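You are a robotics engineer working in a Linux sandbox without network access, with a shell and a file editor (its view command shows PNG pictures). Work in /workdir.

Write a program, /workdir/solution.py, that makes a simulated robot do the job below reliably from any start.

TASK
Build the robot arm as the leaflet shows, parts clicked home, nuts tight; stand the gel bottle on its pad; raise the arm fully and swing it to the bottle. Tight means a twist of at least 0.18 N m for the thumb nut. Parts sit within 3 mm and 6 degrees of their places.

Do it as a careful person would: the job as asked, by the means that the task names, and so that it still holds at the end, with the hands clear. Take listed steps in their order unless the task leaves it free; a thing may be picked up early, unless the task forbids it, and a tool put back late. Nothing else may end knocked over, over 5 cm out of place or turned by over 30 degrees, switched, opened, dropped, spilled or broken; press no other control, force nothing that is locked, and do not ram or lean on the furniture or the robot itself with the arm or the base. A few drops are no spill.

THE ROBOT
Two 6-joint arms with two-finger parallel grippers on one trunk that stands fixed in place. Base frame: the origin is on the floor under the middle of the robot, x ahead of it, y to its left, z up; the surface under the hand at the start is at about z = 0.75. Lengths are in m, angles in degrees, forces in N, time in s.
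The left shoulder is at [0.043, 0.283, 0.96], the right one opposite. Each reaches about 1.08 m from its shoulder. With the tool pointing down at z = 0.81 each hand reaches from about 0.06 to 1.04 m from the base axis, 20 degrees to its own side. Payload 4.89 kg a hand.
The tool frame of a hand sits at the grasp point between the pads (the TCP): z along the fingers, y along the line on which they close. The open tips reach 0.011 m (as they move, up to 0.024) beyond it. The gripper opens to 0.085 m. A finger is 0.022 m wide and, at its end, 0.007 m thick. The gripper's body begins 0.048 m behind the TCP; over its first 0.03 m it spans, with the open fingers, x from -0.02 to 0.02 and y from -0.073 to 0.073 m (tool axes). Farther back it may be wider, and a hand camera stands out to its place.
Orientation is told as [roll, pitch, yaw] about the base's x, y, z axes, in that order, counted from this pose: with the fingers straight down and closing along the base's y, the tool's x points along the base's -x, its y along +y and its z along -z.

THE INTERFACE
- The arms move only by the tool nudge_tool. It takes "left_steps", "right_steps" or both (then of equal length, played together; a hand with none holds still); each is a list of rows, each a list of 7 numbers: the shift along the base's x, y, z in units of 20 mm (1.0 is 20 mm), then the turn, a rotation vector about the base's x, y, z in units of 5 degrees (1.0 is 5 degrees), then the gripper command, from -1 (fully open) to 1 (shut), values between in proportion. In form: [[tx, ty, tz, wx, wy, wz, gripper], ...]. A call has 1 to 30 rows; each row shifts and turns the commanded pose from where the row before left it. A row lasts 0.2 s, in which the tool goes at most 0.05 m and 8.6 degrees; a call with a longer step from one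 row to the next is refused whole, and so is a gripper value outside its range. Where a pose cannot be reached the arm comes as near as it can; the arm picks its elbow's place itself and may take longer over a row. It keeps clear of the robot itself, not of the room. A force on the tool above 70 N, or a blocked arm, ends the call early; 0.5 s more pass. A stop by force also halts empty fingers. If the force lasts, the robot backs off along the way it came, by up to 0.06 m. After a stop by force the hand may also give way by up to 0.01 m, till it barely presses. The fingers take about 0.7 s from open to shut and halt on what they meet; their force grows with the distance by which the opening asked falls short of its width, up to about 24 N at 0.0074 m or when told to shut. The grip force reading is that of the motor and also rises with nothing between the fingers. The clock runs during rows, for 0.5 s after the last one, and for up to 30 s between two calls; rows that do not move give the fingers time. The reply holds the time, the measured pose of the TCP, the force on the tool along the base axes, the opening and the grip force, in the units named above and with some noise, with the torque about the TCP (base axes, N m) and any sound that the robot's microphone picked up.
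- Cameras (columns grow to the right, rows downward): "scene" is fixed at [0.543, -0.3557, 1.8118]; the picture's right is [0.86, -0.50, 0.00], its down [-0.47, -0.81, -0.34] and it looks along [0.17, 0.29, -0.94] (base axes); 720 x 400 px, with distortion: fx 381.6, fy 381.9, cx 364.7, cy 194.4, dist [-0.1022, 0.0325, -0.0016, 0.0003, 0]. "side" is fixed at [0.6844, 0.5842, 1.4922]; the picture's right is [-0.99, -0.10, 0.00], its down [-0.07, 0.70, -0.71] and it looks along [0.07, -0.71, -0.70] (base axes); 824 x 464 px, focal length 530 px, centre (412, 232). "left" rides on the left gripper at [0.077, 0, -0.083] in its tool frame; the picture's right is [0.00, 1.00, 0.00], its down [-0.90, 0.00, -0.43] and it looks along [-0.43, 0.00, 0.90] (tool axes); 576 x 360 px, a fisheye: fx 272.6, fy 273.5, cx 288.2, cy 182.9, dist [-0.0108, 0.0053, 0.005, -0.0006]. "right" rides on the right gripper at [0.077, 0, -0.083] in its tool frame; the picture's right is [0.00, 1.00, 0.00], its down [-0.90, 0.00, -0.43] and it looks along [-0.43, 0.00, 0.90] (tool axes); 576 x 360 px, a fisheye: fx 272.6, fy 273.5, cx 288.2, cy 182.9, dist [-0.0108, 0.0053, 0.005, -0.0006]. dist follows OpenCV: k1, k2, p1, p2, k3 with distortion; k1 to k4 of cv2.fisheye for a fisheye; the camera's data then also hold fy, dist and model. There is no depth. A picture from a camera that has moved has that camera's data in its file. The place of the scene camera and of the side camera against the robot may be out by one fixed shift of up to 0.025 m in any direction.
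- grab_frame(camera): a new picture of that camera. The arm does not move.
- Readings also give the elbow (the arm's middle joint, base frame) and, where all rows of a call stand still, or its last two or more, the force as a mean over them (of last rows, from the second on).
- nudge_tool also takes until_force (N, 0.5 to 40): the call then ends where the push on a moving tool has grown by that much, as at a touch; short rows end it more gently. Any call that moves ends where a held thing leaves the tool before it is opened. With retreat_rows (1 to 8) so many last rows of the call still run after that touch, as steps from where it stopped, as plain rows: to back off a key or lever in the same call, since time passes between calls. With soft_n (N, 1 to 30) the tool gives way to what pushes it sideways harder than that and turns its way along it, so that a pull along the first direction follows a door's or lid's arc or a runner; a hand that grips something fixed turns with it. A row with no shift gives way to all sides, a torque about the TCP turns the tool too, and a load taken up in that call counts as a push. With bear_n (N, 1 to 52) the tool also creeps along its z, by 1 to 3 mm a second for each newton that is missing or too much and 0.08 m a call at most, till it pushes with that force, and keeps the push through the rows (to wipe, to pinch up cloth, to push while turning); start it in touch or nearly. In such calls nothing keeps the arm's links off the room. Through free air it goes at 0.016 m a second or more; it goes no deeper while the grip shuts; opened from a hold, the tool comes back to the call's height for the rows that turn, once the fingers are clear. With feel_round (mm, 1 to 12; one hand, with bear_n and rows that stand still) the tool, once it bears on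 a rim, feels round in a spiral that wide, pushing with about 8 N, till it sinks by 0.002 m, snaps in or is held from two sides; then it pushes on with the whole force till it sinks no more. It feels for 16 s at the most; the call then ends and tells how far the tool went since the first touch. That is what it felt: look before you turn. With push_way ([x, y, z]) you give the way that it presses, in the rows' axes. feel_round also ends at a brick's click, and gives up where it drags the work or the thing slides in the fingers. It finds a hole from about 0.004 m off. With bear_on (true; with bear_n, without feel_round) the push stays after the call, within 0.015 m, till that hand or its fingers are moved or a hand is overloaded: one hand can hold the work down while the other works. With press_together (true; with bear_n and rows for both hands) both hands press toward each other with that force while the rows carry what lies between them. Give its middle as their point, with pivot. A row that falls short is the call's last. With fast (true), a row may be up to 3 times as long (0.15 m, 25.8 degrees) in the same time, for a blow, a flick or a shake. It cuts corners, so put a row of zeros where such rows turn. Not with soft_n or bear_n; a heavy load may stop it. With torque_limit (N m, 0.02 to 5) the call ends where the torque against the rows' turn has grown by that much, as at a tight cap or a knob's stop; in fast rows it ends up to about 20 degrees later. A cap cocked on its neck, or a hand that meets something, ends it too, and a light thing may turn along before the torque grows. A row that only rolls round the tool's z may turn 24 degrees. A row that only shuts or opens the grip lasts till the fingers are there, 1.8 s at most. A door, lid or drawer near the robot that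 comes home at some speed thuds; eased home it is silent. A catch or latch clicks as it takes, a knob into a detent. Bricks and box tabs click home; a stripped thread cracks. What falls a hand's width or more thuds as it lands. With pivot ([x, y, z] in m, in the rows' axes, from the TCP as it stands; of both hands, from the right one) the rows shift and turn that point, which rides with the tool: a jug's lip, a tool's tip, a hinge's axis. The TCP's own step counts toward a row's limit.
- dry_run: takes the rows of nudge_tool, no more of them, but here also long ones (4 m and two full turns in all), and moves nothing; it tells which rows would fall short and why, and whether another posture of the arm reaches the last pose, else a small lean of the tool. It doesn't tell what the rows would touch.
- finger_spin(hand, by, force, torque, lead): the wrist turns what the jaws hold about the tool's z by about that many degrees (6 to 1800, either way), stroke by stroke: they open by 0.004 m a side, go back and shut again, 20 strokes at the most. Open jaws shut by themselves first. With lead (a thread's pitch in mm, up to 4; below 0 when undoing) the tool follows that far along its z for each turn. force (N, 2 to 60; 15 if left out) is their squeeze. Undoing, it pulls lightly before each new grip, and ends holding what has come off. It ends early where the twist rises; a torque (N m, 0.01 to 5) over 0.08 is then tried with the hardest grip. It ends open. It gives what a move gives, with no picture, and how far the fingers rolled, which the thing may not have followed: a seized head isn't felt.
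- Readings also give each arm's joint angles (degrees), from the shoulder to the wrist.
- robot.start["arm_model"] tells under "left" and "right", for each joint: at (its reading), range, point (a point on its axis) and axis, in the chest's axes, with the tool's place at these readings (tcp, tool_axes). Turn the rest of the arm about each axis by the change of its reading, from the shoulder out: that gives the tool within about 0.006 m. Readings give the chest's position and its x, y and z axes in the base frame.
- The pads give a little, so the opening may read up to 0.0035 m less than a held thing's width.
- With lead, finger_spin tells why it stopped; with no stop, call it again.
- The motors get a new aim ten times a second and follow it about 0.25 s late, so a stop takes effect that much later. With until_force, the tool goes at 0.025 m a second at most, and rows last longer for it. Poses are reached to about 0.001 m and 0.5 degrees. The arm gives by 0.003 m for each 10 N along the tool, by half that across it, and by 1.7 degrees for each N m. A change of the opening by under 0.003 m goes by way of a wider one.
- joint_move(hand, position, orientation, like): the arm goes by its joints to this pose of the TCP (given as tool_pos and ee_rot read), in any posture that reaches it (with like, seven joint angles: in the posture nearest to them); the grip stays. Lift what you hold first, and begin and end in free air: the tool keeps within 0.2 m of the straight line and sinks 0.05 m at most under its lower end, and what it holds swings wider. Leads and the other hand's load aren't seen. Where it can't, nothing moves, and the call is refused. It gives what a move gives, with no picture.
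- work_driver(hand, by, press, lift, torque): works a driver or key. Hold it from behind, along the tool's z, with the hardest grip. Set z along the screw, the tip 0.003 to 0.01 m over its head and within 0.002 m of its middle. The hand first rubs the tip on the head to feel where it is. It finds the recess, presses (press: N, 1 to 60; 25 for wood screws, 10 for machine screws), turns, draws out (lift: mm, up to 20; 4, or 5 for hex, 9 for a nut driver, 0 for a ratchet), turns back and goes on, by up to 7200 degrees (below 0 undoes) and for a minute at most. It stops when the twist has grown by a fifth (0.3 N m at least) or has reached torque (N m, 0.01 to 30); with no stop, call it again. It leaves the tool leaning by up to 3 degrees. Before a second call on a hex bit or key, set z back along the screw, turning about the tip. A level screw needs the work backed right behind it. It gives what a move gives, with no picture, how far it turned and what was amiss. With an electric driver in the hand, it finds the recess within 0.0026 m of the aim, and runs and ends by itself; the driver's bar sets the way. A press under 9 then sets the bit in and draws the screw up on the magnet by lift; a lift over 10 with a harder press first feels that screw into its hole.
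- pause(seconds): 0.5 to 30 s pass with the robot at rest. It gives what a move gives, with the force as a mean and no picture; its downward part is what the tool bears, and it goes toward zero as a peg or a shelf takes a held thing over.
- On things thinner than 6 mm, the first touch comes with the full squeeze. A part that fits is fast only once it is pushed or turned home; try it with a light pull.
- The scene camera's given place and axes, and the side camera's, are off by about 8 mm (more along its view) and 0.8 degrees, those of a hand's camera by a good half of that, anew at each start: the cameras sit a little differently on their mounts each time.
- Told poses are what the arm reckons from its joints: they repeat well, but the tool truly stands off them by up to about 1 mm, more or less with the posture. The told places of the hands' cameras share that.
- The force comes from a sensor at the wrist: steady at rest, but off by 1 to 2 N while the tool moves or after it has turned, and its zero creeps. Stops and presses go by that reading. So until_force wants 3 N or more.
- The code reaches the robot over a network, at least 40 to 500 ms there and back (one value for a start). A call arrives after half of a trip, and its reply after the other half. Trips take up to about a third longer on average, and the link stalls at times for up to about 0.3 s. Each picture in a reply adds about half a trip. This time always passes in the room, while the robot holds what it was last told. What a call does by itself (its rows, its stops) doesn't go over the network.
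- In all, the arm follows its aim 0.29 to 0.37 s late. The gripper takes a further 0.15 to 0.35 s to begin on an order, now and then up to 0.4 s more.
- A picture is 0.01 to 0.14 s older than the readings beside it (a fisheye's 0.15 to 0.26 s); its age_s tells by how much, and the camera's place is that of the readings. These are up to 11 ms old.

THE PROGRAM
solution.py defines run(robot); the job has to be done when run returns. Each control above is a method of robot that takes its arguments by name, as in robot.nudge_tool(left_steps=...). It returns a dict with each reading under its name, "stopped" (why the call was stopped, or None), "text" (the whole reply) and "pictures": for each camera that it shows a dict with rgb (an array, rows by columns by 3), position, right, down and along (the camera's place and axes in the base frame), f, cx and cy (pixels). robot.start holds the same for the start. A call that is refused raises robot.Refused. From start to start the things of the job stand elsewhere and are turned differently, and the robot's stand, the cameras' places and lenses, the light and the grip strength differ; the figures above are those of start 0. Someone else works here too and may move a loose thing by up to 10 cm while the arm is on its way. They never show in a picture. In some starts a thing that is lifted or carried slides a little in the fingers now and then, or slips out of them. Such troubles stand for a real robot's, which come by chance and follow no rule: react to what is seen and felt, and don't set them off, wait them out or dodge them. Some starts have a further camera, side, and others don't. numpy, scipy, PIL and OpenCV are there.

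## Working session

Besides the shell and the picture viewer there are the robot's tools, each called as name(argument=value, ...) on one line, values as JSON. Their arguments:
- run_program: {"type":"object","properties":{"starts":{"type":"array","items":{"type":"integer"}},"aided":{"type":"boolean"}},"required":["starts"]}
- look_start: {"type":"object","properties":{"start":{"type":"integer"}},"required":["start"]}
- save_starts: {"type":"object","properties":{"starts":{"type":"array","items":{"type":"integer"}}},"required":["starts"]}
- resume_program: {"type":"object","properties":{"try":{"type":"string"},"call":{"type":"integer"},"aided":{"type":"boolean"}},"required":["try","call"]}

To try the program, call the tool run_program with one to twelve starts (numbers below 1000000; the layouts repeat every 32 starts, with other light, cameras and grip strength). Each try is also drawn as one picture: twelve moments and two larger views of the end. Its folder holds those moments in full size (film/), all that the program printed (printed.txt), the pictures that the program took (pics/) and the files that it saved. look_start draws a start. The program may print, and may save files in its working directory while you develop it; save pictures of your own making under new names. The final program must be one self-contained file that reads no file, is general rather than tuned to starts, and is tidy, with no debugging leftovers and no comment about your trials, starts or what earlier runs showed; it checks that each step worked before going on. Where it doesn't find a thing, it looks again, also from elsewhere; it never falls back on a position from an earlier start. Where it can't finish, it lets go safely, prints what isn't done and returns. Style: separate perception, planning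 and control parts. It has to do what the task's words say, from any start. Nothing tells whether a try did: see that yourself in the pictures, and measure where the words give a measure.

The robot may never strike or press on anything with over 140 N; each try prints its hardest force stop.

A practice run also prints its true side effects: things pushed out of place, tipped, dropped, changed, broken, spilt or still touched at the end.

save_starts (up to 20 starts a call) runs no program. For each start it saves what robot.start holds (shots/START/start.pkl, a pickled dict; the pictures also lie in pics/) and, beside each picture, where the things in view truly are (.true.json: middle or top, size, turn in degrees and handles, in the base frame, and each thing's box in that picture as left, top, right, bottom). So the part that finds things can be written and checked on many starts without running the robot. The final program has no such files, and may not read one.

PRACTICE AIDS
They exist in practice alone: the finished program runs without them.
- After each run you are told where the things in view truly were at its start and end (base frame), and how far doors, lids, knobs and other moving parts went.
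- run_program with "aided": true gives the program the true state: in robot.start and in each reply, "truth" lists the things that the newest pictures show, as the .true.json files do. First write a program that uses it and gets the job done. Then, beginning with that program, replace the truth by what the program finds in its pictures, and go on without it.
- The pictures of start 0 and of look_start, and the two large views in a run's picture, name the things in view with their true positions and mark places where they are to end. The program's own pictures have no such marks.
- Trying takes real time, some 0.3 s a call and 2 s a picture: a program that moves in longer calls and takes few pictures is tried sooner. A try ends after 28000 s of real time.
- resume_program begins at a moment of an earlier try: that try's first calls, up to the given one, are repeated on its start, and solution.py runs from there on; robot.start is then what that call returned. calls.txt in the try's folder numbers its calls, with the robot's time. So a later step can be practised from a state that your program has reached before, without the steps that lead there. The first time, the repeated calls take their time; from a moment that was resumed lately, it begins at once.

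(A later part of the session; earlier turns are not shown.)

```bash
cd /workdir; cat src/40_edges.py src/45_base.py src/47_world.py src/50_clutter.py
```

```text
# --------------------------------------------------------------------------------------
# Perception: fitting shapes to the edges in pictures
# --------------------------------------------------------------------------------------

class Outline:
    """The edge points of a posed shape that one view shows, with the contrast across each."""

    STEP = 0.5

    def __init__(self, shape, T, view, reach, screens=()):
        self.view = view
        rows, trust, contrast = shape.contour(apply(inv(T), view.eye))
        seen = view.sees(apply(T, rows[:, :3]), screens)
        rows, self.trust = rows[seen], trust[seen]
        self.points = rows[:, :3]
        self.pixels = view.project(apply(T, self.points))
        along = view.project(apply(T, self.points + 0.1 * rows[:, 3:6])) - self.pixels
        self.trust *= np.minimum(1, np.linalg.norm(along, axis=1) * shape.edge_spacing * 4)
        along = unit(along)
        self.across = along[:, ::-1] * [1, -1]
        count = int(np.ceil(reach / self.STEP))
        self.offsets = np.arange(-count, count + 1) * self.STEP
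        self.peaks = np.zeros((len(rows), len(self.offsets)))
        self.places = self.peaks + self.offsets
        if len(rows):
            self._find_peaks(along, count)
            self.peaks /= contrast[seen, None]

    def _find_peaks(self, along, count):
        steps = np.arange(-count - 2, count + 3) * self.STEP
        line = self.pixels[:, None] + steps[:, None] * self.across[:, None]
        tone = sum(sample(self.view.tone, line + s * along[:, None]) for s in (-1, 0, 1)) / 3
        slope = tone[:, 2:] - tone[:, :-2]
        grey = slope.mean(2)
        slope = np.sqrt(grey ** 2 + 2 * np.sum((slope - grey[..., None]) ** 2, 2))
        before, here, after = slope[:, :-2], slope[:, 1:-1], slope[:, 2:]
        self.peaks = np.where((here >= before) & (here > after), here, 0)
        bend = np.minimum(before - 2 * here + after, -1e-6)
        self.places = self.offsets + self.STEP * np.clip((before - after) / (2 * bend), -1, 1)

    def offset(self, T):
        """How far across its edge each point has moved when the shape has the pose T."""
        points = self.points @ T[..., :3, :3].swapaxes(-1, -2) + T[..., None, :3, 3]
        return dot(self.view.project(points) - self.pixels, self.across)

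    def match(self, T, slack):
        """Each point's way to its likeliest edge (pixels) and the weight that this deserves."""
        gaps = self.places - self.offset(T)[:, None]
        strength = self.peaks ** 2 / (self.peaks ** 2 + 36) * (self.peaks + 10) ** 0.5
        best = np.argmax(strength * np.exp(-0.5 * (gaps / (1.5 * slack)) ** 2), 1)
        rows = np.arange(len(best))
        gap, peak = gaps[rows, best], self.peaks[rows, best]
        return gap, self.trust * peak ** 2 / (peak ** 2 + 36) / (1 + (gap / slack) ** 2) ** 2

    def rates(self, T, frame):
        """How the offsets change when the shape shifts and turns in the given frame."""
        world = apply(T, self.points)
        pixels = self.view.project(world)
        slope = np.stack([np.sum((self.view.project(world + 0.01 * axis) - pixels)
                                 * self.across, 1) for axis in frame[:3, :3].T], 1) / 0.01
        return np.c_[slope, np.radians(np.cross(apply(inv(frame), world), slope))]


@dataclass
class Fit:
    """What has been fitted, with the amount of edge that it calls for and the amount found."""
    values: np.ndarray
    pose: np.ndarray
    wanted: float
    found: float

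    @property
    def support(self):
        return self.found / (self.wanted + 5)

    @property
    def weight(self):
        return self.found - 0.25 * self.wanted


def adjust(shapes, poses_for, doubt, views, reach, screens=(), start=None):
    """Finds the values, each near zero within its doubt, that put the shapes on the views' edges.

    poses_for: gives the shapes' poses for the values. reach: how far to look, in pixels.
    """
    stiffness = np.diag(1 / np.asarray(doubt, float) ** 2)
    values = np.zeros(len(doubt)) if start is None else np.array(start, float)
    for slacks in ((reach / 2, reach / 2, reach / 3, reach / 4), (1.0, 0.8, 0.7, 0.6, 0.6)):
        poses = poses_for(values)
        varied = np.array([poses_for(values + step) for step in 0.01 * np.eye(len(values))])
        outlines = []
        for i, view in itertools.product(range(len(shapes)), views):
            others = [(s, T, 0.0) for j, (s, T) in enumerate(zip(shapes, poses)) if j != i]
            outline = Outline(shapes[i], poses[i], view, 2 * slacks[0] + 1, [*screens, *others])
            outlines.append((i, outline, outline.offset(varied[:, i]).T / 0.01))
        for slack in slacks:
            normal, pull = stiffness.copy(), -stiffness @ values
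            for i, outline, rate in outlines:
                gap, weight = outline.match(poses[i], slack)
                weight = weight / (4 * slack ** 2)
                normal += rate.T @ (rate * weight[:, None])
                pull += rate.T @ (weight * gap)
            values = values + np.linalg.solve(normal, pull)
            poses = poses_for(values)
    return Fit(values, poses[0], sum(o.trust.sum() for _, o, _ in outlines),
               sum(o.match(poses[i], 1.2)[1].sum() for i, o, _ in outlines))


def fit_edges(shape, T, views, doubt, reach=4.0, screens=(), axes=np.eye(4), start=None):
    """Adjusts one shape by three shifts along the axes and three turns about its middle."""
    frame = pose(axes[:3, :3], apply(T, shape.middle))
    within = inv(frame) @ T
    return adjust([shape], lambda step: [frame @ twist(step) @ within], doubt, views, reach,
                  screens, start)


# --------------------------------------------------------------------------------------
# Perception: the base, the board and the cameras' mounts
# --------------------------------------------------------------------------------------

WORKSPACE = ((380.0, 1100.0), (-760.0, 480.0))
LANDMARKS = Shape(BASE.solids[1:], 3.0, 9.0)


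def find_base(views, landmarks=LANDMARKS):
    """The base's rough pose, or None."""
    evidences = [Evidence(v) for v in views]
    found = []
    for blob in blobs("teal", evidences, WORKSPACE, [TABLE + 35], 15, 6):
        matcher = Matcher(landmarks, best_for(evidences, blob, 5))
        poses = matcher.placings(shift(0, 0, TABLE + BOARD_TOP), blob, TURNTABLE[0].corners, 20)
        found.append(matcher.evolve(poses, matcher.paint_scores, 10, 6, True, 8, 6))
    if not found:
        return None
    matcher = Matcher(landmarks, evidences)
    T = matcher.evolve(found, matcher.paint_scores, 5, 6, True, 4, 8)
    return T if matcher.agreement(T)[0] > 0.3 else None


def calibrate(camera, views, base):
    """Fits the camera's mount to the base and the finger pads; returns the base's fit."""
    doubt = np.array([5, 5, 8, 0.5, 0.5, 0.5, 6, 6, 0.7, 0.1, 0.1, 3])
    first = base
    for slack in (8, 8, 6, 5, 4, 3, 2.5, 2, 1.5, 1, 0.8, 0.6, 0.6):
        normal = np.diag(doubt ** -2.0)
        pull = -normal @ np.r_[untwist(camera.mount), untwist(inv(first) @ base)]
        for view in views:
            pads = Shape(view.gripper.solids[:2], 1.0)
            for shape, T in [(BASE, base)] + [(pads, view.tool)] * (slack < 3):
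                outline = Outline(shape, T, view, 2 * slack + 1)
                gap, weight = outline.match(T, slack)
                rate = np.c_[-outline.rates(T, view.pose), outline.rates(T, T) * (shape is BASE)]
                weight = weight / (4 * slack ** 2)
                normal += rate.T @ (rate * weight[:, None])
                pull += rate.T @ (weight * gap)
        step = np.linalg.solve(normal, pull)
        camera.mount, base = camera.mount @ twist(step[:6]), base @ twist(step[6:])
        for view in views:
            view.remount()
    return fit_edges(BASE, base, views, [1, 1, 0.5, 0.05, 0.05, 0.3], 2)


def find_board(evidences, base):
    """The pose of the board on which the base stands."""
    matcher = Matcher(BOARD, evidences)
    hidden = [e.view.silhouette(PLATE[:1], base) for e in evidences]
    for _, maps in matcher.groups:
        for odds, mask in zip(maps, hidden):
            odds[mask] = 2
    poses = matcher.placings(shift(0, 0, TABLE), base[:3, 3], BOARD.corners * 0.6, 50)
    T = matcher.evolve(poses, matcher.paint_scores, 25, 10, True, 8, 6)
    views, screens = [e.view for e in evidences], [(BASE, base, 0)]
    fits = [fit_edges(BOARD, T @ turn(Z, a), views, [5, 5, 0.1, 0.01, 0.01, 2], 8, screens)
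            for a in (0, 180)]
    T = max(fits, key=lambda fit: fit.support).pose
    return fit_edges(BOARD, T, views, [5, 5, 0.1, 0.01, 0.01, 2], 6, screens).pose


# --------------------------------------------------------------------------------------
# Perception: where everything lies
# --------------------------------------------------------------------------------------

@dataclass(eq=False)
class Part:
    kind: Kind
    pose: np.ndarray
    flat: bool = False
    merit: float = 0.0
    seat: np.ndarray = None

    @property
    def seated(self):
        return self.seat is not None

    @property
    def middle(self):
        return apply(self.pose, self.kind.shape.middle)


FOOTING = Shape(PLATE, 3.0, 12.0)
SWIVEL = Shape(TURNTABLE, 2.0, 12.0)
LEVER = Shape(UPPER_ARM, 2.0, 12.0)


def _tiers(base, raised, swung):
    """The poses of the plate, the turntable and the upper arm."""
    return base, base @ swing_pose(swung), base @ arm_pose(raised, swung)


def _tier(seat):
    return int(np.searchsorted([TURNTABLE_TOP, ARM_TOP], seat[2, 3], "right"))


class World:
    """What is believed of the room. Parts with a seat ride on the base."""

    def __init__(self, base, board):
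        self.base, self.board = base, board
        self.front = apply(board, BOARD.corners)[:, 0].min()
        self.raised = self.swung = 0.0
        self.parts = []
        self.clutter = np.full(np.ptp(WORKSPACE, axis=1).astype(int) // 5, TABLE, np.float32)

    def mounted(self):
        """The base's pieces and the parts on it, as shapes with their seats."""
        pieces = [(FOOTING, 0, np.eye(4)), (SWIVEL, 1, np.eye(4)), (LEVER, 2, np.eye(4))]
        return pieces + [(p.kind.shape, _tier(p.seat), p.seat) for p in self.parts if p.seated]

    def landmarks(self):
        """All that stands on the plate, as one shape in the base's frame."""
        tiers = _tiers(np.eye(4), self.raised, self.swung)
        solids = [s.moved(tiers[tier] @ seat) for shape, tier, seat in self.mounted()
                  for s in shape.solids]
        return Shape(solids[1:], 4.0, 9.0)

    def place(self, seat):
        return _tiers(self.base, self.raised, self.swung)[_tier(seat)] @ seat

    def move(self, base, raised, swung):
        self.base, self.raised, self.swung = base, raised, swung
        for part in self.parts:
            if part.seated:
                part.pose = self.place(part.seat)

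    def add(self, part):
        """Takes in a part, and strikes out the clutter where it has been found to lie."""
        self.parts.append(part)
        cells = np.indices(self.clutter.shape).reshape(2, -1).T * 5 + np.array(WORKSPACE)[:, 0]
        points = apply(inv(part.pose), np.c_[cells, np.full(len(cells), part.middle[2])])
        self.clutter[part.kind.shape.distance(points).reshape(self.clutter.shape) < 18] = TABLE

    def vacancies(self, kind):
        taken = [p.seat[:3, 3] for p in self.parts if p.seated]
        return [s for s in kind.seats if not any(np.allclose(s[:3, 3], at) for at in taken)]

    def things(self, but=()):
        """Shapes with their poses."""
        pieces = zip((FOOTING, SWIVEL, LEVER), _tiers(self.base, self.raised, self.swung))
        return [*pieces, *((p.kind.shape, p.pose) for p in self.parts if p not in but)]

    def screens(self, but=()):
        return [(shape, T, 0.0) for shape, T in self.things(but)]

    def level(self, points):
        """The height of the table, the board or the base plate under these points."""
        points = np.atleast_2d(points)
        heights = np.full(len(points), TABLE)
        for solid, T in ((BOARD.solids[0], self.board), (PLATE[0], self.base)):
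            over = np.all(np.abs(apply(inv(T), points)[:, :2]) < solid.outline.max(0), 1)
            heights[over] = T[2, 3] + solid.high
        return heights


@dataclass
class Sighting:
    pose: np.ndarray
    flat: bool
    weight: float
    merit: float


def merit_of(fit, matcher):
    """How well edges and paints bear a fit out: about 0.8 for the real thing."""
    return fit.support + 0.2 * min(matcher.agreement(fit.pose)[0], 1.2)


class Search:
    """The search for the pose of one loose part in a few pictures."""

    def __init__(self, kind, evidences, world, but=()):
        self.kind, self.world = kind, world
        self.matcher = Matcher(kind.shape, evidences)
        self.views, self.screens = [e.view for e in evidences], world.screens(but)

    def levelled(self, T):
        """The nearest pose in which the part lies flat on the ground."""
        T, shape = self.kind.levelled(self.kind.unrolled(T)), self.kind.shape
        ground = self.world.level(apply(T, shape.middle))[0]
        return shift(0, 0, ground - apply(T, shape.corners)[:, 2].min()) @ T

    def lies_flat(self, T):
        corners = self.kind.shape.corners
        return np.abs(apply(self.levelled(T), corners) - apply(T, corners))[:, 2].max() < 1.8

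    def fit(self, T, flat, reach=3.0):
        shape = self.kind.shape
        freedom = [3, 3, 0.4, 0.1, 0.1, 8] if flat else [3, 3, 3, 8, 8, 8]
        fit = fit_edges(shape, self.levelled(T) if flat else T, self.views, freedom, reach,
                        self.screens)
        weight = (fit.weight + 0.02 * self.matcher.paint_scores([fit.pose])[0]
                  + np.sqrt(fit.wanted) * (0.5 * flat - self._oddness(fit.pose)))
        return Sighting(self.kind.unrolled(fit.pose), flat, weight, merit_of(fit, self.matcher))

    def fits(self, T, reach=3.0):
        """The sightings that come of T if the part lies flat and if it leans on something."""
        return [self.fit(T, flat, reach) for flat in (True, False)]

    def _oddness(self, T):
        """More than naught for a pose that floats, is sunk into the ground or is upside down."""
        points = apply(T, self.kind.shape.patches[:, :3])
        gap = min(BOARD.distance(apply(inv(self.world.board), points)).min(),
                  (points[:, 2] - self.world.level(points)).min())
        return np.clip(0.25 * (abs(gap - 0.5) - 2), 0, 1.8) + 0.4 * (T[2, 2] < -0.7)

    def _leanings(self, T, leans):
        """T turned about its middle to all headings, and leaning every way by these angles."""
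        middle = shift(apply(T, self.kind.shape.middle))
        poses = [T @ turn(axis, a, self.kind.shape.middle) for axis in (X, Y, Z) for a in leans
                 if abs(T[2, :3] @ axis) < 0.7]
        turns = middle @ twists(np.outer(np.arange(0, 360, 10), np.eye(6)[5])) @ inv(middle)
        return (turns[:, None] @ np.array([T] * 3 + poses)).reshape(-1, 4, 4)

    def near(self, place, least=0.3):
        """The sightings near the place, for each way of lying whose paints agree so well."""
        matcher, shape = self.matcher, self.kind.shape
        ground = self.world.level(place)[0]
        sightings = []
        for down in self.kind.downs:
            T = self.kind.rest(down)
            perch = place[2] - apply(T, shape.solids[0].corners)[:, 2].mean()
            T = shift(0, 0, perch if perch > ground + 20 else ground) @ T
            poses = matcher.placings(T, place, shape.solids[0].corners, 15)
            T = matcher.evolve(poses, matcher.paint_scores, 5, 4, keep=8, brood=6)
            if matcher.agreement(T)[0] > least:
                poses = self._leanings(T, (-45, -30, -15, 15, 30, 45))
                sightings += self.fits(matcher.evolve(poses, matcher.scores, 2.5, 8))
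                poses = self._leanings(self.levelled(T), ())
                sightings.append(self.fit(matcher.evolve(poses, matcher.scores, 2, 5, True), True))
        return sightings

    def best(self, sightings, turns):
        """The best of the sightings and of what comes of turning it about its body's middle."""
        best = max(sightings, key=lambda s: s.weight)
        T, body = best.pose, self.kind.solids[0].corners.mean(0) * Z
        for axis, degrees in turns if best.merit > 0.35 else ():
            best = max(best, *self.fits(T @ turn(axis, degrees, body)), key=lambda s: s.weight)
        return best


FLIPS = [(axis, 180) for axis in (X, Y, Z)]
TUMBLES = [(axis, a) for axis in (X, Y, Z) for a in (-90, -25, 25, 90)]


def candidates(kind, evidences, world, region, count, highest):
    """Parts of this kind as they may lie in the region."""
    spot = kind.shape.solids[0]
    heights = TABLE + spot.corners[:, 2].mean() + np.arange(2, highest, 10)
    for place in blobs(spot.paint, evidences, region, heights, 6, count):
        search = Search(kind, best_for(evidences, place, 4), world)
        sightings = search.views and search.near(place)
        if sightings:
            best = search.best(sightings, FLIPS)
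            yield Part(kind, best.pose, best.flat, best.merit)


def overlap(a, b):
    """Whether two parts claim the same room."""
    inside = b.kind.shape.distance(apply(inv(b.pose) @ a.pose, a.kind.shape.patches[:, :3])) < 2
    return inside.mean() > 0.25


def find_parts(kinds, views, world, region=WORKSPACE, highest=25):
    """Adds to the world what it can find of these kinds; returns the kinds still missing."""
    missing = list(kinds)
    evidences = [Evidence(v, world.things()) for v in views]
    for count, least in ((3, 0.72), (8, 0.66), (16, 0.6)):
        found = [part for kind in dict.fromkeys(missing)
                 for part in candidates(kind, evidences, world, region, count, highest)]
        for part in sorted(found, key=lambda p: -p.merit * p.kind.shape.radius ** 0.1):
            if (part.merit > least and part.kind in missing
                    and not any(overlap(part, p) or overlap(p, part) for p in world.parts)):
                missing.remove(part.kind)
                world.add(part)
                for evidence in evidences:
                    evidence.account_for(part.kind.shape, part.pose)
    return missing


def find_clutter(views, world):
    """How high unknown things may stand on each cell of a 5 mm grid over the workspace.

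    A place is free if the views look through it onto the bare table or onto known things.
    """
    xs, ys = (np.arange(low + 2.5, high, 5, dtype=np.float32) for low, high in WORKSPACE)
    grid = np.dstack(np.meshgrid(xs, ys, indexing="ij"))
    maps = []
    for view in views:
        evidence = Evidence(view)
        redness, warmth = (evidence.colour - PAINTS["wood"][0][1]).transpose(2, 0, 1)[1:]
        bare = (np.abs(redness - 0.02) < 0.13) & (np.abs(warmth - 0.1) < 0.23)
        for shape, T in world.things() + [(BOARD, world.board)]:
            bare |= view.silhouette(shape.solids, T, 3)
        maps.append(np.dstack([bare & evidence.open, evidence.open]).astype(np.float32))
    heights = np.zeros(grid.shape[:2], np.float32)
    standing = grid[..., 0] > world.front + 30
    for height in (8, 16, 25, 35, 45, 55, 65, 80, 100, 125, 150, 190):
        points = np.dstack([grid, np.full_like(heights, TABLE + height)])
        free, seen = sum(sample(m, v.project(points)) for m, v in zip(maps, views)).transpose(2, 0, 1)
        standing &= free < np.maximum(0.8, 0.2 * seen)
        heights[standing] = height + 5
    return ndimage.grey_closing(ndimage.grey_opening(heights, 2), 5) + TABLE
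```

```bash
cd /workdir; cat src/52_tracking.py src/55_terrain.py src/60_arm.py src/62_grasps.py
```

```text
# --------------------------------------------------------------------------------------
# Perception: close looks at things whose places are roughly known
# --------------------------------------------------------------------------------------

def examine(part, views, world):
    """Finds out how a loose part lies. False if it isn't where it was."""
    evidences = [Evidence(v, world.things([part]), part) for v in views]
    search = Search(part.kind, evidences, world, [part])
    body = apply(part.pose, part.kind.solids[0].corners.mean(0))
    best = search.best(search.fits(part.pose, 6) + search.near(body, -0.7), FLIPS + TUMBLES)
    best = search.best([best, *search.fits(best.pose)], FLIPS)
    if not best.flat and search.lies_flat(best.pose):
        best = search.fit(best.pose, True)
    part.merit = best.merit
    if best.merit < 0.4:
        return False
    part.pose, part.flat = best.pose, best.flat
    return True


def correction(part, view, world):
    """The small move that brings the part's believed pose to the one seen, or None."""
    doubt = [2, 2, 0.3, 0.1, 0.1, 3] if part.flat else [2, 2, 0.7, 1.5, 1.5, 3]
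    fit = fit_edges(part.kind.shape, part.pose, [view], doubt, 7, world.screens([part]))
    there = _borne_out(fit, part, view, world) and np.linalg.norm(fit.values[:3]) < 5
    return fit.pose @ inv(part.pose) if there else None


def fit_held(part, view, world):
    """A part's pose between the pads, as it was taken or has clearly slid since; or None."""
    def fit(doubt, x=0, z=0, pitch=0):
        return fit_edges(part.kind.shape, part.pose, [view], doubt, 6, world.screens([part]),
                         view.tool, (x, 0, z, 0, pitch, 0))

    unmoved = fit([1.5, 0.6, 0.8, 0.2, 1.2 if part.flat else 3, 0.2])
    slid = max((fit([6, 0.6, 4, 0.2, 8, 0.2], *start) for start in
                itertools.product((0, -4, 4), (0, -3, 4), (0, -9, 9))), key=lambda f: f.weight)
    best = slid if slid.weight > unmoved.weight + 0.22 * unmoved.wanted + 2 else unmoved
    return best.pose if _borne_out(best, part, view, world) else None


def _borne_out(fit, part, view, world):
    matcher = Matcher(part.kind.shape, [Evidence(view, world.things([part]), part)])
    return merit_of(fit, matcher) > 0.25


def vanished(world, views):
    """The movable parts whose places lie in plain view and show none of their paints."""
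    evidences = [Evidence(v) for v in views]
    gone = []
    for part in (p for p in world.parts if not p.seated or p.kind is BOTTLE):
        points = apply(part.pose, part.kind.shape.patches[::3, :3]) + Z
        plain = [e for e in evidences if np.linalg.norm(e.view.eye - part.middle) < 400
                 and e.view.sees(points, world.screens([part])).mean() > 0.9]
        if plain and Matcher(part.kind.shape, plain).agreement(part.pose)[0] < -1.3:
            gone.append(part)
    return gone


def track_base(world, views, play=(1.0, 1.0), reach=6):
    """Follows small moves of the base and its joints. False if it isn't where it was."""
    shapes, tiers, seats = zip(*world.mounted())

    def state(values):
        return world.base @ twist(values[:6]), world.raised + values[6], world.swung + values[7]

    def poses_for(values):
        poses = _tiers(*state(values))
        return [poses[tier] @ seat for tier, seat in zip(tiers, seats)]

    screens = [(p.kind.shape, p.pose, 1.0) for p in world.parts if not p.seated]
    fit = adjust(shapes, poses_for, [2, 2, 0.5, 0.02, 0.02, 0.7, *play], views, reach, screens)
    if fit.support < 0.3:
        return False
    world.move(*state(fit.values))
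    return True


def read_joints(world, views):
    """Finds how far the arm is raised and swung, wherever it stands."""
    solids = [s.moved(seat) for shape, tier, seat in world.mounted() if tier == 2
              for s in shape.solids]
    matcher = Matcher(Shape(solids, 4.0, 6.0), [Evidence(v) for v in views])
    angles = list(itertools.product(np.arange(0, RAISED + 1, 1.25), np.arange(-3, SWUNG + 2, 1.5)))
    scores = matcher.paint_scores([world.base @ arm_pose(*a) for a in angles])
    world.move(world.base, *angles[np.argmax(scores)])
    return track_base(world, views, (3, 3), 8) and track_base(world, views, (2, 2), 4)


def sight_seat(kind, seat, view, world):
    """Where the seat is, judged by the part that it lies on, if it lies on one."""
    for host in world.parts:
        if host.seated and host.kind is kind.host:
            fit = fit_edges(host.kind.shape, host.pose, [view], [0.6, 0.6, 0.2, 0.05, 0.05, 0.5], 3,
                            world.screens([host]))
            return fit.pose @ inv(host.seat) @ seat
    return world.place(seat)


def misfit(part, views, world):
    """How far a part's corners stand off their places, at most; infinite if it isn't there."""
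    shape = part.kind.shape
    doubt = [0.7, 0.7, 4, 2, 2, 1]
    fits = [fit_edges(shape, part.pose, views, doubt, 4, world.screens([part]), part.pose,
                      (0, 0, height, 0, 0, 0)) for height in (0, 3.5, 7)]
    fit = max(fits, key=lambda f: f.weight - 0.3 * f.values[2])
    if fit.support < 0.3:
        return np.inf
    return np.abs(apply(inv(part.pose) @ fit.pose, shape.corners) - shape.corners).max()


# --------------------------------------------------------------------------------------
# Planning: what is in the way
# --------------------------------------------------------------------------------------

class Terrain:
    """The heights of the room on a 1 mm grid: known things tightly and widely, and clutter."""

    ORIGIN = np.array([WORKSPACE[0][0], WORKSPACE[1][0]], np.float32)

    def __init__(self, world, but=()):
        self.clutter = np.kron(world.clutter, np.ones((5, 5), np.float32))
        self.tight = np.full(self.clutter.shape, TABLE + 0.8, np.float32)
        for shape, T in world.things(but) + [(BOARD, world.board)]:
            for solid in shape.solids:
                self._stamp(solid, T)
        self.wide = cv2.dilate(self.tight, cv2.getStructuringElement(cv2.MORPH_ELLIPSE, (11, 11)))
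        self.everything = cv2.dilate(np.maximum(self.wide, self.clutter), np.ones((13, 13)))

    def _stamp(self, solid, T, grown=0.8):
        corners = apply(T, solid.corners)[:, :2] - self.ORIGIN
        low = np.clip(corners.min(0) - 2, 0, self.tight.shape).astype(int)
        high = np.clip(corners.max(0) + 3, 0, self.tight.shape).astype(int)
        normals = solid.planes[:, :3] @ T[:3, :3].T
        offsets = solid.planes[:, 3] + normals @ (T[:3, 3] - [*self.ORIGIN, 0]) + grown
        x, y = np.ogrid[low[0]:high[0], low[1]:high[1]]
        top, bottom = np.inf, -np.inf
        for (nx, ny, nz), offset in zip(normals, offsets):
            z = (offset - nx * x - ny * y) / (nz if abs(nz) > 1e-5 else 1e-5)
            top, bottom = (top, np.maximum(bottom, z)) if nz < -1e-5 else (np.minimum(top, z), bottom)
        window = self.tight[low[0]:high[0], low[1]:high[1]]
        window[:] = np.maximum(window, np.where(top >= bottom, top, 0))

    def under(self, heights, points):
        cells = np.rint(points[..., :2] - self.ORIGIN).astype(int)
        return heights[np.clip(cells[..., 0], 0, heights.shape[0] - 1),
                       np.clip(cells[..., 1], 0, heights.shape[1] - 1)]

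    def clearance(self, heights, points):
        """How far the lowest of each row of points is above these heights."""
        return (points[..., 2] - self.under(heights, points)).min(-1)


def carried(poses, points):
    """The points under each of the poses."""
    poses = np.asarray(poses, np.float32)
    return np.float32(points) @ poses[..., :3, :3].swapaxes(-1, -2) + poses[..., None, :3, 3]


# --------------------------------------------------------------------------------------
# Planning: what an arm reaches
# --------------------------------------------------------------------------------------

DOWN = pose(np.diag([-1.0, 1.0, -1.0]))


class Arm:
    """The geometry of one arm in its elbow-up posture."""

    UPPER, LOWER, WRIST, TOOL, OFFSET = 425.0, 392.0, 100.0, 242.0, 134.0
    ROLL_LIMIT, OVERREACH = 168.0, 350.0

    def __init__(self, start, side):
        self.side = side
        self.sign = 1 if side == "left" else -1
        chest = np.array(start["chest position"]) * 1000
        self.shoulder = chest + np.array(start["arm_model"][side]["point"][0]) * 1000
        self.rest = shift(430, self.sign * 560, 1120) @ DOWN

    def _wrist(self, at, z):
        """The arm's stretch, its sideways axis, the wrist's axis and its first joint's place."""
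        centre = at - self.TOOL * z - self.shoulder
        radius = np.maximum(np.hypot(centre[..., 0], centre[..., 1]), self.OFFSET + 1)
        bearing = (np.arctan2(centre[..., 1], centre[..., 0])
                   + self.sign * np.arcsin(self.OFFSET / radius))
        ahead = np.stack([np.cos(bearing), np.sin(bearing), 0 * bearing], -1)
        across = np.cross(Z, ahead)
        axis = unit(np.cross(z, across))
        joint = centre - self.WRIST * axis
        return np.hypot(dot(joint, ahead), joint[..., 2]), across, axis, joint + self.shoulder

    def roll(self, T):
        y, z = T[..., :3, 1], T[..., :3, 2]
        axis = self._wrist(T[..., :3, 3], z)[2]
        return np.degrees(np.arctan2(dot(y, axis), dot(y, np.cross(axis, z))))

    def tool_pose(self, at, z, roll):
        axis = self._wrist(at, z)[2]
        y = np.cos(np.radians(roll)) * np.cross(axis, z) + np.sin(np.radians(roll)) * axis
        return pose(np.array([np.cross(y, z), y, z]).T, at)

    def slack(self, T):
        """By how many mm the arm could stretch further; negative where it can't take the pose."""
        at, z = T[..., :3, 3], T[..., :3, 2]
        stretch, across, _, joint = self._wrist(at, z)
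        awkward = ((np.abs(self.roll(T)) > self.ROLL_LIMIT) | (np.abs(dot(z, across)) > 0.9)
                   | (stretch < 260) | (joint[..., 2] < TABLE + 120)
                   | (self.sign * at[..., 1] < -self.OVERREACH))
        return np.where(awkward, -1000.0, self.UPPER + self.LOWER - 2 - stretch)

    def wrist_points(self, T):
        """Points on the undersides of the wrist's three housings."""
        at, z = T[..., :3, 3], T[..., :3, 2]
        _, across, _, joint = self._wrist(at, z)
        centres = [at - self.TOOL * z, at - (self.TOOL + 40) * z, joint, joint - 30 * self.sign * across,
                   joint + 80 * self.sign * across, joint + 150 * self.sign * across]
        ring = np.array([[0, 0, -50], [38, 0, -30], [-38, 0, -30], [0, 38, -30], [0, -38, -30]])
        return np.concatenate([c[..., None, :] + ring for c in centres], -2)

    def drawn_in(self, T, slack=12.0):
        """The pose, moved toward the shoulder till the arm has that much slack."""
        at, z, roll = T[:3, 3].copy(), T[:3, 2], self.roll(T)
        for _ in range(4):
            excess = self._wrist(at, z)[0] - (self.UPPER + self.LOWER - 2 - slack)
            if excess > 0:
                at[:2] -= unit((at - self.TOOL * z - self.shoulder)[:2]) * excess * 1.05
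        return self.tool_pose(at, z, roll)

    def path(self, A, B, step, step_angle=8.0):
        """Poses from A to B in even steps; the last joint turns the way that its range allows."""
        first, last = self.roll(A), self.roll(B)
        count = int(np.ceil(max(np.linalg.norm(B[:3, 3] - A[:3, 3]) / step, 1)))
        while True:
            poses = [self.tool_pose(A[:3, 3] + s * (B[:3, 3] - A[:3, 3]),
                                    unit(A[:3, 2] + s * (B[:3, 2] - A[:3, 2])),
                                    first + s * (last - first))
                     for s in np.arange(1, count + 1) / count]
            widest = max(np.linalg.norm(rotvec(Q @ inv(P))) for P, Q in zip([A] + poses, poses))
            if widest <= step_angle:
                return poses
            count = int(count * widest / step_angle) + 1

    def look_pose(self, target, distance, bearing, slant):
        """The tool's pose that shows the target a little above the fingers in the picture."""
        aim = turn(Z, bearing) @ turn(Y, -slant)
        eye = np.asarray(target, float) + distance * aim[:3, 2]
        camera = shift(eye) @ aim @ turn(Y, -9) @ pose(np.array([Y, X, -Z]).T)
        return camera @ inv(HAND_CAMERA)


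# --------------------------------------------------------------------------------------
# Planning: grasps, and the ways of a part from where it lies to its seat
# --------------------------------------------------------------------------------------

PLAY = 7.0


class Grasps:
    """All ways to take a kind of part: the tool's pose in its frame, the width and a cost."""

    def __init__(self, kind):
        rows = [row for middle, size, axes in kind.holds for axis in axes
                for row in self._around(kind, np.array(middle), np.array(size), "xyz".index(axis))]
        self.poses, self.widths, self.costs = (np.array(column) for column in zip(*rows))

    @staticmethod
    def _around(kind, middle, size, axis):
        y, u, v = np.roll(np.eye(3), -axis, 0)
        width = size[axis]
        face = np.mgrid[-0.475:0.48:0.05, -0.475:0.48:0.05].reshape(2, -1).T @ [u * size, v * size]
        body = np.vstack(hand_points(width + PLAY))
        for a in np.radians([*range(0, 360, 15), *((177, 183) if kind is NUT else ())]):
            z = np.cos(a) * u + np.sin(a) * v
            x = np.cross(y, z)
            bites = np.unique(np.minimum([12, 7.5, 4.5, 2, -0.5, -2], np.abs(z) @ size / 2 - 2))
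            if kind is CELL and axis == 1 or kind is NUT and abs(z[2]) < 0.9:
                bites = bites[bites >= 2]
            asides = (0, -6, 6) if np.abs(x) @ size < 25 else (0,)
            for bite, aside, side in itertools.product(bites, asides, (1, -1)):
                on_pad = (np.abs(face @ x - aside) < 11) & (face @ z < bite)
                area = on_pad.mean() * (u @ size) * (v @ size)
                G = pose(np.array([side * x, side * y, z]).T,
                         middle + aside * x + (bite - tip_reach(width - 2)) * z)
                if area > (25 if width > 60 else 60) and kind.shape.distance(apply(G, body)).min() > 2:
                    lever = abs(middle[0] - kind.shape.middle[0])
                    yield G, width, 90 / area + lever / 100 + abs(aside) / 20 + (width > 45) / 2


grasps_of = functools.lru_cache(None)(Grasps)


def way_out(T):
    """The direction in which open fingers leave a part: as upright as their pads allow."""
    y = T[..., :3, 1]
    return unit(Z - y * y[..., 2:])


def grasp_costs(kind, P, arms, terrain, rough=False):
    """What each grasp of the part at the pose P costs for each arm; infinite where it can't be.

    A rough reckoning knows of nothing in the way but the ground, and so never says too much.
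    """
    grasps = grasps_of(kind)
    costs = np.full((len(arms), len(grasps.poses)), np.inf, np.float32)
    up = P[2, :3] @ grasps.poses[:, :3, :3]
    index = np.flatnonzero((up[:, 2] < -0.2) & (np.abs(up[:, 1]) < 0.58))
    tools, widths = P @ grasps.poses[index], grasps.widths[index]
    shared = grasps.costs[index] + 1.6 * np.arccos(np.minimum(-up[index, 2], 1)) + 5 * up[index, 1] ** 2
    ground = apply(P, kind.shape.corners)[:, 2].min()
    for width in np.unique(widths):
        these = widths == width
        if rough:
            lowest = (tools[these, 2, :3] @ _outermost(width).T).min(1) + tools[these, 2, 3]
            shared[these] += np.where(lowest > ground + 1, 0, np.inf)
        else:
            shared[these] += _crowding(tools[these], width, terrain)
    tools, index, shared = (a[np.isfinite(shared)] for a in (tools, index, shared))
    for row, arm in zip(costs, arms):
        slack = np.minimum(arm.slack(tools), arm.slack(shift(0, 0, 40) @ tools) + 8)
        cost = shared + 0.08 * np.maximum(25 - slack, 0) + (np.abs(arm.roll(tools)) / 160) ** 6
        cost += np.maximum(-arm.sign * tools[:, 1, 3], 0) / 600
        if not rough:
            slack[terrain.clearance(terrain.wide, arm.wrist_points(tools)) < 12] = -1
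        row[index] = np.where(slack > 1, cost, np.inf)
    return costs.ravel()


@functools.lru_cache(None)
def _outermost(width):
    points = np.vstack([*hand_points(width + PLAY), gripper_shape(width - 2).corners[:24]])
    return points[np.unique(np.argmax(SIGHTS @ points.T, 1))]


def _crowding(tools, width, terrain):
    """The cost of what stands near the hand at these poses."""
    ends, rest = (carried(tools, points) for points in hand_points(width + PLAY))
    shut = carried(tools, gripper_shape(width - 2).corners[:24])
    backed = ends + 15 * np.float32(way_out(tools))[:, None]
    tight = np.min([terrain.clearance(terrain.tight, p) for p in (ends, shut, backed)], 0)
    fingers, body = (terrain.clearance(terrain.wide, p) for p in (ends, rest))
    unknown = np.minimum(*(terrain.clearance(terrain.clutter, p) for p in (ends, rest)))
    cost = (np.clip(-fingers, 0, 4) / 4 + np.clip(1.5 - tight, 0, 1.5) / 3
            + np.clip(10 - body, 0, 10) / 6 + np.clip(-unknown / 3, 0, 12))
    return np.where((tight > 0.2) & (body > 1.5), cost, np.inf)


def free_spots(world, terrain, count=12):
    """Places with level, bare ground around them, the roomiest first."""
    ground = np.maximum(terrain.tight, terrain.clutter)[::4, ::4]
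    cells = np.indices(ground.shape).reshape(2, -1).T * 4 + terrain.ORIGIN
    points = np.c_[cells, np.zeros(len(cells))]
    level = world.level(points).reshape(ground.shape)
    off_board = np.abs(points[:, :2] - world.board[:2, 3]) - [170, 440]
    bare = (ground < level + 1.5) & (ndimage.minimum_filter(level, 3) == level)
    bare &= level < TABLE + BOARD_TOP + 5
    bare &= ((points[:, 0] > world.front) & (off_board.max(1) < 0)).reshape(ground.shape)
    room = ndimage.distance_transform_edt(bare).ravel() * 4
    spots = []
    while len(spots) < count and room.max() > 24:
        spots.append(np.r_[cells[np.argmax(room)], level.ravel()[np.argmax(room)]])
        room[np.linalg.norm(cells - spots[-1][:2], axis=1) < 70] = 0
    return spots


def _resting_cost(kind, P, terrain):
    """The cost of setting a part down at P, where its ground should be level and free."""
    corners = apply(P, kind.shape.corners)
    ground = corners[:, 2].min()
    points = apply(P, kind.shape.patches[:, :3])
    around = np.vstack([points + [x, y, 0] for x, y in ((8, 8), (8, -8), (-8, 8), (-8, -8))])
    heights = np.maximum(*(terrain.under(h, around) for h in (terrain.tight, terrain.clutter)))
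    if np.abs(heights - ground - 0.8).max() > 1.5:
        return np.inf
    tall = np.ptp(corners[:, 2]) / (kind.shape.high - kind.shape.low).min()
    return 0.3 * tall + 1.5 * np.mean(terrain.under(terrain.everything, around) > ground + 12)


@dataclass
class Transfer:
    """One carry: a part that has the pose start is taken at start @ grasp and brought to goal."""
    arm: Arm
    start: np.ndarray
    grasp: np.ndarray
    width: float
    goal: np.ndarray
    seat: np.ndarray
    cost: float


def plan_transfer(part, seats, world, arms, shunned=()):
    """The first carry of the cheapest way to one of the seats, by way of free spots if need be.

    seats: poses in the base's frame. shunned: poses of the tool that have failed before.
    """
    kind, terrain, grasps = part.kind, Terrain(world, [part]), grasps_of(part.kind)
    seats = [seat @ S for seat in seats for S in kind.symmetries]
    goals = [world.place(seat) for seat in seats]
    places = np.array([_seating_costs(kind, P, arms, terrain) for P in goals])
    plans = []
    for share in (0, 0.5, 1):
        righted = blend(part.pose, kind.levelled(part.pose), share)
        righted[:3, 3] += part.middle - apply(righted, kind.shape.middle)
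        starts = [righted @ S for S in kind.symmetries]
        picks = np.array([grasp_costs(kind, P, arms, terrain) for P in starts]) + 8 * share
        for (row, P), T in itertools.product(zip(picks, starts), shunned):
            row += np.tile(np.abs((P @ grasps.poses - T)[:, :3, 1:3]).max((1, 2)) < 0.3, len(arms)) * 3
        pick = picks.min(0)
        steady = part.flat or share == 0 and kind.shape.radius > 30 and kind is not SHOULDER
        direct = pick + places.min(0) + (0 if part.flat else 1 if steady else 30)
        k, cost = np.argmin(direct), direct.min()
        goal, seat = goals[np.argmin(places[:, k])], seats[np.argmin(places[:, k])]
        if cost > 9 and np.isfinite(pick.min()):
            detour = _detour(kind, pick, places.min(0), world, arms, terrain)
            if detour[0] < cost:
                (cost, k, goal), seat = detour, None
        arm, g = divmod(k, len(grasps.poses))
        plans.append(Transfer(arms[arm], starts[np.argmin(picks[:, k])], grasps.poses[g],
                              grasps.widths[g], goal, seat, cost))
        if part.flat or cost < 16:
            break
    best = min(plans, key=lambda plan: plan.cost)
    return best if np.isfinite(best.cost) else None


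def _seating_costs(kind, P, arms, terrain):
    """As grasp_costs, but a part is pressed home with the tool upright or leaning but little."""
    grasps = grasps_of(kind)
    lean = np.degrees(np.arccos(np.clip(-grasps.poses[:, 2, 2], -1, 1)))
    lever = np.linalg.norm((grasps.poses @ [0, 0, 18, 1])[:, :2] - kind.holds[0][0][:2], axis=1)
    extra = (lean / 35) ** 2 + (lever / 15) ** 2
    if kind is NUT:
        extra = np.where(lean + lever < 5, 3 * lean, np.inf)
    extra[(lean > 50) | (grasps.widths > 60)] = np.inf
    return grasp_costs(kind, P, arms, terrain) + np.tile(extra, len(arms))


def _detour(kind, pick, place, world, arms, terrain):
    """The cost, the first grasp and the first stop of the best way with stops on free spots."""
    stops = [shift(spot) @ turn(Z, a) @ kind.rest(down) for spot in free_spots(world, terrain)
             for down in kind.downs for a in range(0, 360, 30)]
    stays = np.array([_resting_cost(kind, P, terrain) + 3 for P in stops])
    stops, stays = [P for P, c in zip(stops, stays) if np.isfinite(c)], stays[np.isfinite(stays)]
    if not stops:
        return np.inf, None, None
    costs = np.array([grasp_costs(kind, P, arms, terrain, rough=True) for P in stops])
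    checked = set()
    while True:
        onward, values = [place], []
        for _ in range(3):
            values.append((costs + onward[-1]).min(1) + stays)
            onward.append((costs + values[-1][:, None]).min(0))
        totals = pick + np.array(onward[1:])
        count, first = np.unravel_index(np.argmin(totals), totals.shape)
        if not np.isfinite(totals.min()):
            return np.inf, None, None
        chain, k = [], first
        for left in range(count, -1, -1):
            chain.append(np.argmin(costs[:, k] + values[left]))
            k = np.argmin(costs[chain[-1]] + onward[left])
        if checked.issuperset(chain):
            return totals.min(), first, stops[chain[0]]
        for n in set(chain) - checked:
            costs[n] = grasp_costs(kind, stops[n], arms, terrain)
        checked.update(chain)
```

```bash
cd /workdir; cat src/65_routes.py src/70_control.py src/75_rig.py
```

```text
# --------------------------------------------------------------------------------------
# Planning: ways through the air, and places to look from
# --------------------------------------------------------------------------------------

def hand_hull(gap):
    return np.vstack(hand_points(min(85, 5 * round(gap / 5 + 0.5))))


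def headroom(arm, poses, hull, terrain):
    """How far the hand, with these points in its frame, and the wrist are above everything."""
    poses = np.asarray(poses)
    return np.minimum(terrain.clearance(terrain.everything, carried(poses, hull)),
                      terrain.clearance(terrain.everything, arm.wrist_points(poses)))


def lifted(T, height):
    return shift(0, 0, height) @ T


def hover_over(arm, T, hull, terrain):
    """The pose on the way out from the grasp T at which the hand is above everything."""
    poses = np.array([shift(way_out(T) * distance) @ T for distance in range(20, 160, 5)])
    clear = headroom(arm, poses, hull, terrain) > 5
    return arm.drawn_in(poses[np.argmax(clear) if clear.any() else -1], 0)


def route(arm, A, B, hull, terrain, margin):
    """Waypoints from A to B: up, across at a height that clears everything, and down."""
    level = max(A[2, 3], B[2, 3])
    ends = [lifted(T, level - T[2, 3]) for T in (A, B)]
    lowest = headroom(arm, ends[:1] + arm.path(*ends, 10), hull, terrain).min()
    return [arm.drawn_in(lifted(T, max(margin - lowest, 0)), 0) for T in ends] + [B]


def widest_opening(T, width, terrain, most):
    """The widest opening, up to so much more than the width, that the fingers have room for."""
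    for play in (20, 16, 13, 10):
        opening = min(width + play, 85)
        ends, rest = (carried(T, points) for points in hand_points(opening))
        if play <= most and min(terrain.clearance(terrain.wide, rest),
                                *(terrain.clearance(terrain.tight, ends + aside * T[:3, 1])
                                  for aside in (-1.5, 0, 1.5))) > 0:
            return opening
    return width + PLAY


def viewpoints(arm, shape, T, screens, terrain, now, distance):
    """Up to two poses of the tool that show the posed shape well and from different sides."""
    target = apply(T, shape.middle)
    points = apply(T, shape.patches[::3, :3])
    options = []
    for bearing, slant in itertools.product(range(0, 360, 30), (15, 32, 46)):
        ways = np.array([arm.look_pose(target, distance + more, bearing, slant)
                         for more in (0, 20, 45, 75, 110, 160)])
        fine = (arm.slack(ways) > 8) & (headroom(arm, ways, hand_hull(85), terrain) > 15)
        if not fine.any():
            continue
        tool = ways[np.argmax(fine)]
        eye = (tool @ HAND_CAMERA)[:3, 3]
        hidden = np.zeros(len(points), bool)
        for screen, S, _ in screens:
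            if np.linalg.norm(apply(S, screen.middle) - target) < screen.radius + shape.radius + 90:
                hidden |= screen.hides(apply(inv(S), points), apply(inv(S), eye), -1)
        sight = unit(eye - target)
        broadside = np.linalg.norm(np.cross(sight, Z)) ** 2 - (sight @ T[:3, 0]) ** 2
        worth = (0.5 * broadside - 1.5 * hidden.mean() - np.linalg.norm(eye - target) / 200
                 - abs(slant - 35) / 150 - abs(arm.roll(tool)) / 1000)
        options.append((worth, sight, tool))
    if len(options) < 2:
        return [tool for _, _, tool in options]
    first = max(options, key=lambda o: o[0])
    second = max(options, key=lambda o: o[0] + min(angle(o[1], first[1]), 65) / 50)
    return sorted((first[2], second[2]), key=lambda tool: abs(arm.roll(tool) - arm.roll(now)))


def plan_arm_move(arms, world, raised, swung):
    """The arm and the grasp, in the upper arm's frame, to bring the kit's arm to these angles."""
    holds = [(-18, 56)] + [(40, 66)] * (not world.vacancies(NUT))
    grasps = np.array([shift(x, LINE, z + 4) @ turn(Y, pitch) @ shift(0, 0, tip_reach(28) - 4)
                       @ turn(Z, flip) @ DOWN for (x, z), pitch, flip
                       in itertools.product(holds, range(-30, 31, 6), (0, 180))])
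    costs = np.tile(np.abs(grasps[:, 0, 2]) * 2 - grasps[:, 0, 3] / 60, (len(arms), 1))
    now = world.raised, world.swung
    for angles in (raised, swung), (raised, now[1]), now:
        world.move(world.base, *angles)
        terrain, tools = Terrain(world), world.base @ arm_pose(*angles) @ grasps
        costs += np.minimum(_crowding(tools, 32, terrain), 100) / 3
        for row, arm in zip(costs, arms):
            slack = np.minimum(arm.slack(tools), arm.slack(shift(0, 0, 30) @ tools) + 5)
            row += 0.05 * np.maximum(30 - slack, 0) + 3 * np.maximum(3 - slack, 0)
            row += (np.abs(arm.roll(tools)) / 160) ** 6
    arm, grasp = np.unravel_index(np.argmin(costs), costs.shape)
    return arms[arm], grasps[grasp]


# --------------------------------------------------------------------------------------
# Control: the hands
# --------------------------------------------------------------------------------------

class Setback(Exception):
    """A step didn't work out; it may be tried again."""


class Hand:
    """One hand: its latest readings, what it holds, and the calls that move it.

    The pose is kept in step with the hand's camera, and moves count from the last aim.
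    The load is a part that lay at the pose origin and has the pose held in the tool's frame.
    """

    def __init__(self, robot, side):
        self.robot, self.side = robot, side
        self.arm = Arm(robot.start, side)
        self.camera = Camera()
        self.opening = 85.0
        self.sounds = ""
        self.bias = np.zeros(3)
        self.load = self.held = self.origin = self.dropped = None
        self.read(robot.start)

    def read(self, reply, aim=None):
        def value(name):
            return np.array(reply[f"{self.side}_{name}"], float)

        rot = Rotation.from_euler("xyz", value("ee_rot"), degrees=True).as_matrix()
        self.arrive(pose(rot, value("tool_pos") * 1000 + self.bias) @ DOWN)
        self.gap = float(value("finger_gap")) * 1000
        self.force = value("ft_force")
        self.stopped = reply["stopped"] or ""
        self.sounds += " ".join(line for line in reply["text"].splitlines() if "heard" in line)
        if aim is not None and not self.stopped and "out of reach" not in reply["text"]:
            self.aim = aim

    def arrive(self, T):
        self.pose = self.aim = T
        if self.load:
            self.load.pose = T @ self.held

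    def rows(self, poses):
        return [[*((B[:3, 3] - A[:3, 3]) / 20), *(rotvec(B @ inv(A)) / 5), 1 - 2 * self.opening / 85]
                for A, B in zip([self.aim, *poses], poses)]

    def follow(self, poses, rest=0, **options):
        """Goes through the poses, one a row. False if the robot ended the move early."""
        poses = poses + [poses[-1] if poses else self.aim] * rest
        for first in range(0, len(poses), 30):
            some = poses[first:first + 30]
            rows = np.array(self.rows(some)).tolist()
            self.read(self.robot.nudge_tool(**{f"{self.side}_steps": rows}, **options),
                      None if "bear_n" in options else some[-1])
            if self.load and ("left the tool" in self.stopped or self.gap < 3):
                self.load, self.dropped = None, self.load
                raise Setback(f"the {self.dropped.kind.name} slipped out of the fingers")
            if self.stopped:
                return False
        return True

    def way(self, goals, step):
        poses = [self.aim]
        for goal in goals:
            poses += self.arm.path(poses[-1], goal, step)
        return poses[1:]

    def move(self, *goals, step=30.0, rest=2):
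        """A move through free air."""
        if not self.follow(self.way(goals, step), rest):
            raise Setback(self.stopped)

    def feel(self, *goals, force, step=4.0):
        """A slow move that ends at a touch. True if it touched."""
        return not self.follow(self.way(goals, step), 2, until_force=force)

    def press(self, force, way, **options):
        return self.follow([], 4, bear_n=force, push_way=[float(v) for v in way], **options)

    def grip(self, opening):
        self.opening = opening
        self.follow([], 3)

    def spin(self, degrees, torque):
        """Turns a nut clockwise, stroke by stroke. True if the twist rose to that torque."""
        self.load = None
        self.read(self.robot.finger_spin(hand=self.side, by=degrees, force=15, torque=torque,
                                         lead=THREAD_PITCH))
        self.opening = self.gap
        return "torque" in self.stopped

    def look(self):
        picture = self.robot.grab_frame(camera=self.side)["pictures"][self.side]
        view = View(picture, self.camera, self.gap)
        self.bias = self.bias + (view.tool - self.pose)[:3, 3]
        self.arrive(view.tool)
        return view

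    def hull(self):
        """Points on the hand and on what it holds, in the tool's frame."""
        points = hand_hull(max(self.gap, self.opening))
        if self.load:
            points = np.vstack([points, apply(self.held, self.load.kind.shape.patches[:, :3])])
        return points


def move_together(hands, goals):
    ways = [hand.way([goal], 40) for hand, goal in zip(hands, goals)]
    count = max(len(way) for way in ways) + 2
    rows = [np.array(h.rows(way + way[-1:] * (count - len(way)))) for h, way in zip(hands, ways)]
    for first in range(0, count, 30):
        reply = hands[0].robot.nudge_tool(**{f"{hand.side}_steps": r[first:first + 30].tolist()
                                             for hand, r in zip(hands, rows)})
        for hand in hands:
            hand.read(reply)


# --------------------------------------------------------------------------------------
# Control: going about the room and looking at it
# --------------------------------------------------------------------------------------

# Places from which both hands look down on the table: x, the left hand's y, the right hand's y.
STATIONS = [(550, 50, -480), (550, 280, -200), (740, 280, -200), (880, 280, -250),
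            (860, 80, -480), (720, 50, -480)]
FURTHER_STATIONS = [(640, 380, -100), (820, 380, -100), (820, -100, -600), (640, -100, -600)]


class Rig:
    """The two hands, of which one works at a time, and what they have seen of the room."""

    def __init__(self, robot):
        self.hands = [Hand(robot, side) for side in ("left", "right")]
        self.arms = [hand.arm for hand in self.hands]
        self.world = None
        self.astray, self.base_astray = [], False
        self.heights = itertools.cycle((1000, 1060, 985, 1030))

    def travel(self, hand, goal, margin=20):
        terrain = Terrain(self.world, [hand.load])
        hand.move(*route(hand.arm, hand.pose, goal, hand.hull(), terrain, margin))

    def park(self, hand):
        if np.linalg.norm((hand.pose - hand.arm.rest)[:3, 3]) > 20:
            hand.move(hand.arm.drawn_in(lifted(hand.pose, max(1000 - hand.pose[2, 3], 0)), 0),
                      hand.arm.rest, step=40, rest=0)

    def engage(self, arm):
        """The hand of this arm, with the other one out of its way."""
        hand, other = sorted(self.hands, key=lambda h: h.arm is not arm)
        self.park(other)
        return hand

    def sweep(self, stations, height):
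        views = []
        for x, *ys in stations:
            move_together(self.hands, [arm.drawn_in(shift(x, y, height) @ DOWN)
                                       for arm, y in zip(self.arms, ys)])
            views += [hand.look() for hand in self.hands]
        return views

    def survey(self):
        """Finds the base, fits the cameras' mounts to it, and finds the board and the parts."""
        for hand in self.hands:
            hand.camera = Camera()
        views = self.sweep(STATIONS, next(self.heights))
        for hand in self.hands:
            balance(hand.camera, [v for v in views if v.camera is hand.camera])
        base = find_base(views)
        if base is None:
            base = find_base(views + self.overview())
        if base is None:
            raise Setback("the base isn't to be seen")
        overview, fits = list(views), []
        for arm in self.arms:
            hand = self.engage(arm)
            target = apply(base, BASE.middle) + [0, 40 * arm.sign, 0]
            for bearing, slant in ((80, 25), (0, 40), (-85, 35)):
                hand.move(arm.drawn_in(arm.look_pose(target, 240, bearing, slant)))
                views.append(hand.look())
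            fits.append(calibrate(hand.camera, [v for v in views if v.camera is hand.camera], base))
        if min(fit.support for fit in fits) < 0.4:
            raise Setback("the base doesn't look as it should")
        base = blend(fits[0].pose, fits[1].pose, 0.5)
        world = World(base, find_board([Evidence(v, [(BASE, base)]) for v in overview], base))
        find_parts(LEAFLET, views, world)
        world.clutter = find_clutter(views, world)
        self.world = world

    def look_at(self, hand, shape, T, but=(), distance=150):
        """Two close views of the posed shape."""
        hand.opening = 85.0
        views = []
        for tool in viewpoints(hand.arm, shape, T, self.world.screens(but), Terrain(self.world),
                               hand.pose, distance):
            self.travel(hand, tool)
            views.append(hand.look())
        return views

    def nearer_hand(self, place):
        return self.engage(self.arms[int(place[1] < 0)])

    def follow_base(self, views, tracker=track_base):
        if not tracker(self.world, views):
            self.base_astray = True
            raise Setback("the base isn't where it was")

    def lose(self, part):
        self.world.parts.remove(part)
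        self.astray.append(part)

    def check_parts(self, views):
        for part in vanished(self.world, views):
            self.lose(part)
        if self.astray:
            raise Setback(f"the {self.astray[0].kind.name} isn't where it was")

    def catch_up(self):
        """Looks for whatever has gone astray."""
        if self.base_astray:
            self.seek_base()
        while self.astray:
            part = self.astray.pop()
            if not self.seek_near(part.kind, part.middle):
                self.seek(part.kind)

    def overview(self):
        """Views of the whole workspace, from another height each time."""
        for hand in self.hands:
            self.park(hand)
            hand.opening = 85.0
        return self.sweep(STATIONS + FURTHER_STATIONS, next(self.heights))

    def seek_base(self):
        world, views = self.world, self.overview()
        base = find_base(views, world.landmarks())
        if base is not None:
            world.move(base, world.raised, world.swung)
            track_base(world, views, (3, 3), 8)
        self.follow_base(views, read_joints)
        self.base_astray = False

    def seek(self, kind):
        return not find_parts([kind], self.overview(), self.world, WORKSPACE, 105)

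    def seek_near(self, kind, place):
        hand, views = self.nearer_hand(place), []
        hand.opening = 85.0
        for bearing, slant in ((0, 8), (100, 25), (-100, 25), (10, 35)):
            tool = hand.arm.look_pose([*place[:2], TABLE + 20], 280, bearing, slant)
            self.travel(hand, hand.arm.drawn_in(tool))
            views.append(hand.look())
        track_base(self.world, views)
        region = [(at - 150, at + 150) for at in place[:2]]
        return not find_parts([kind], views, self.world, region, 105)
```

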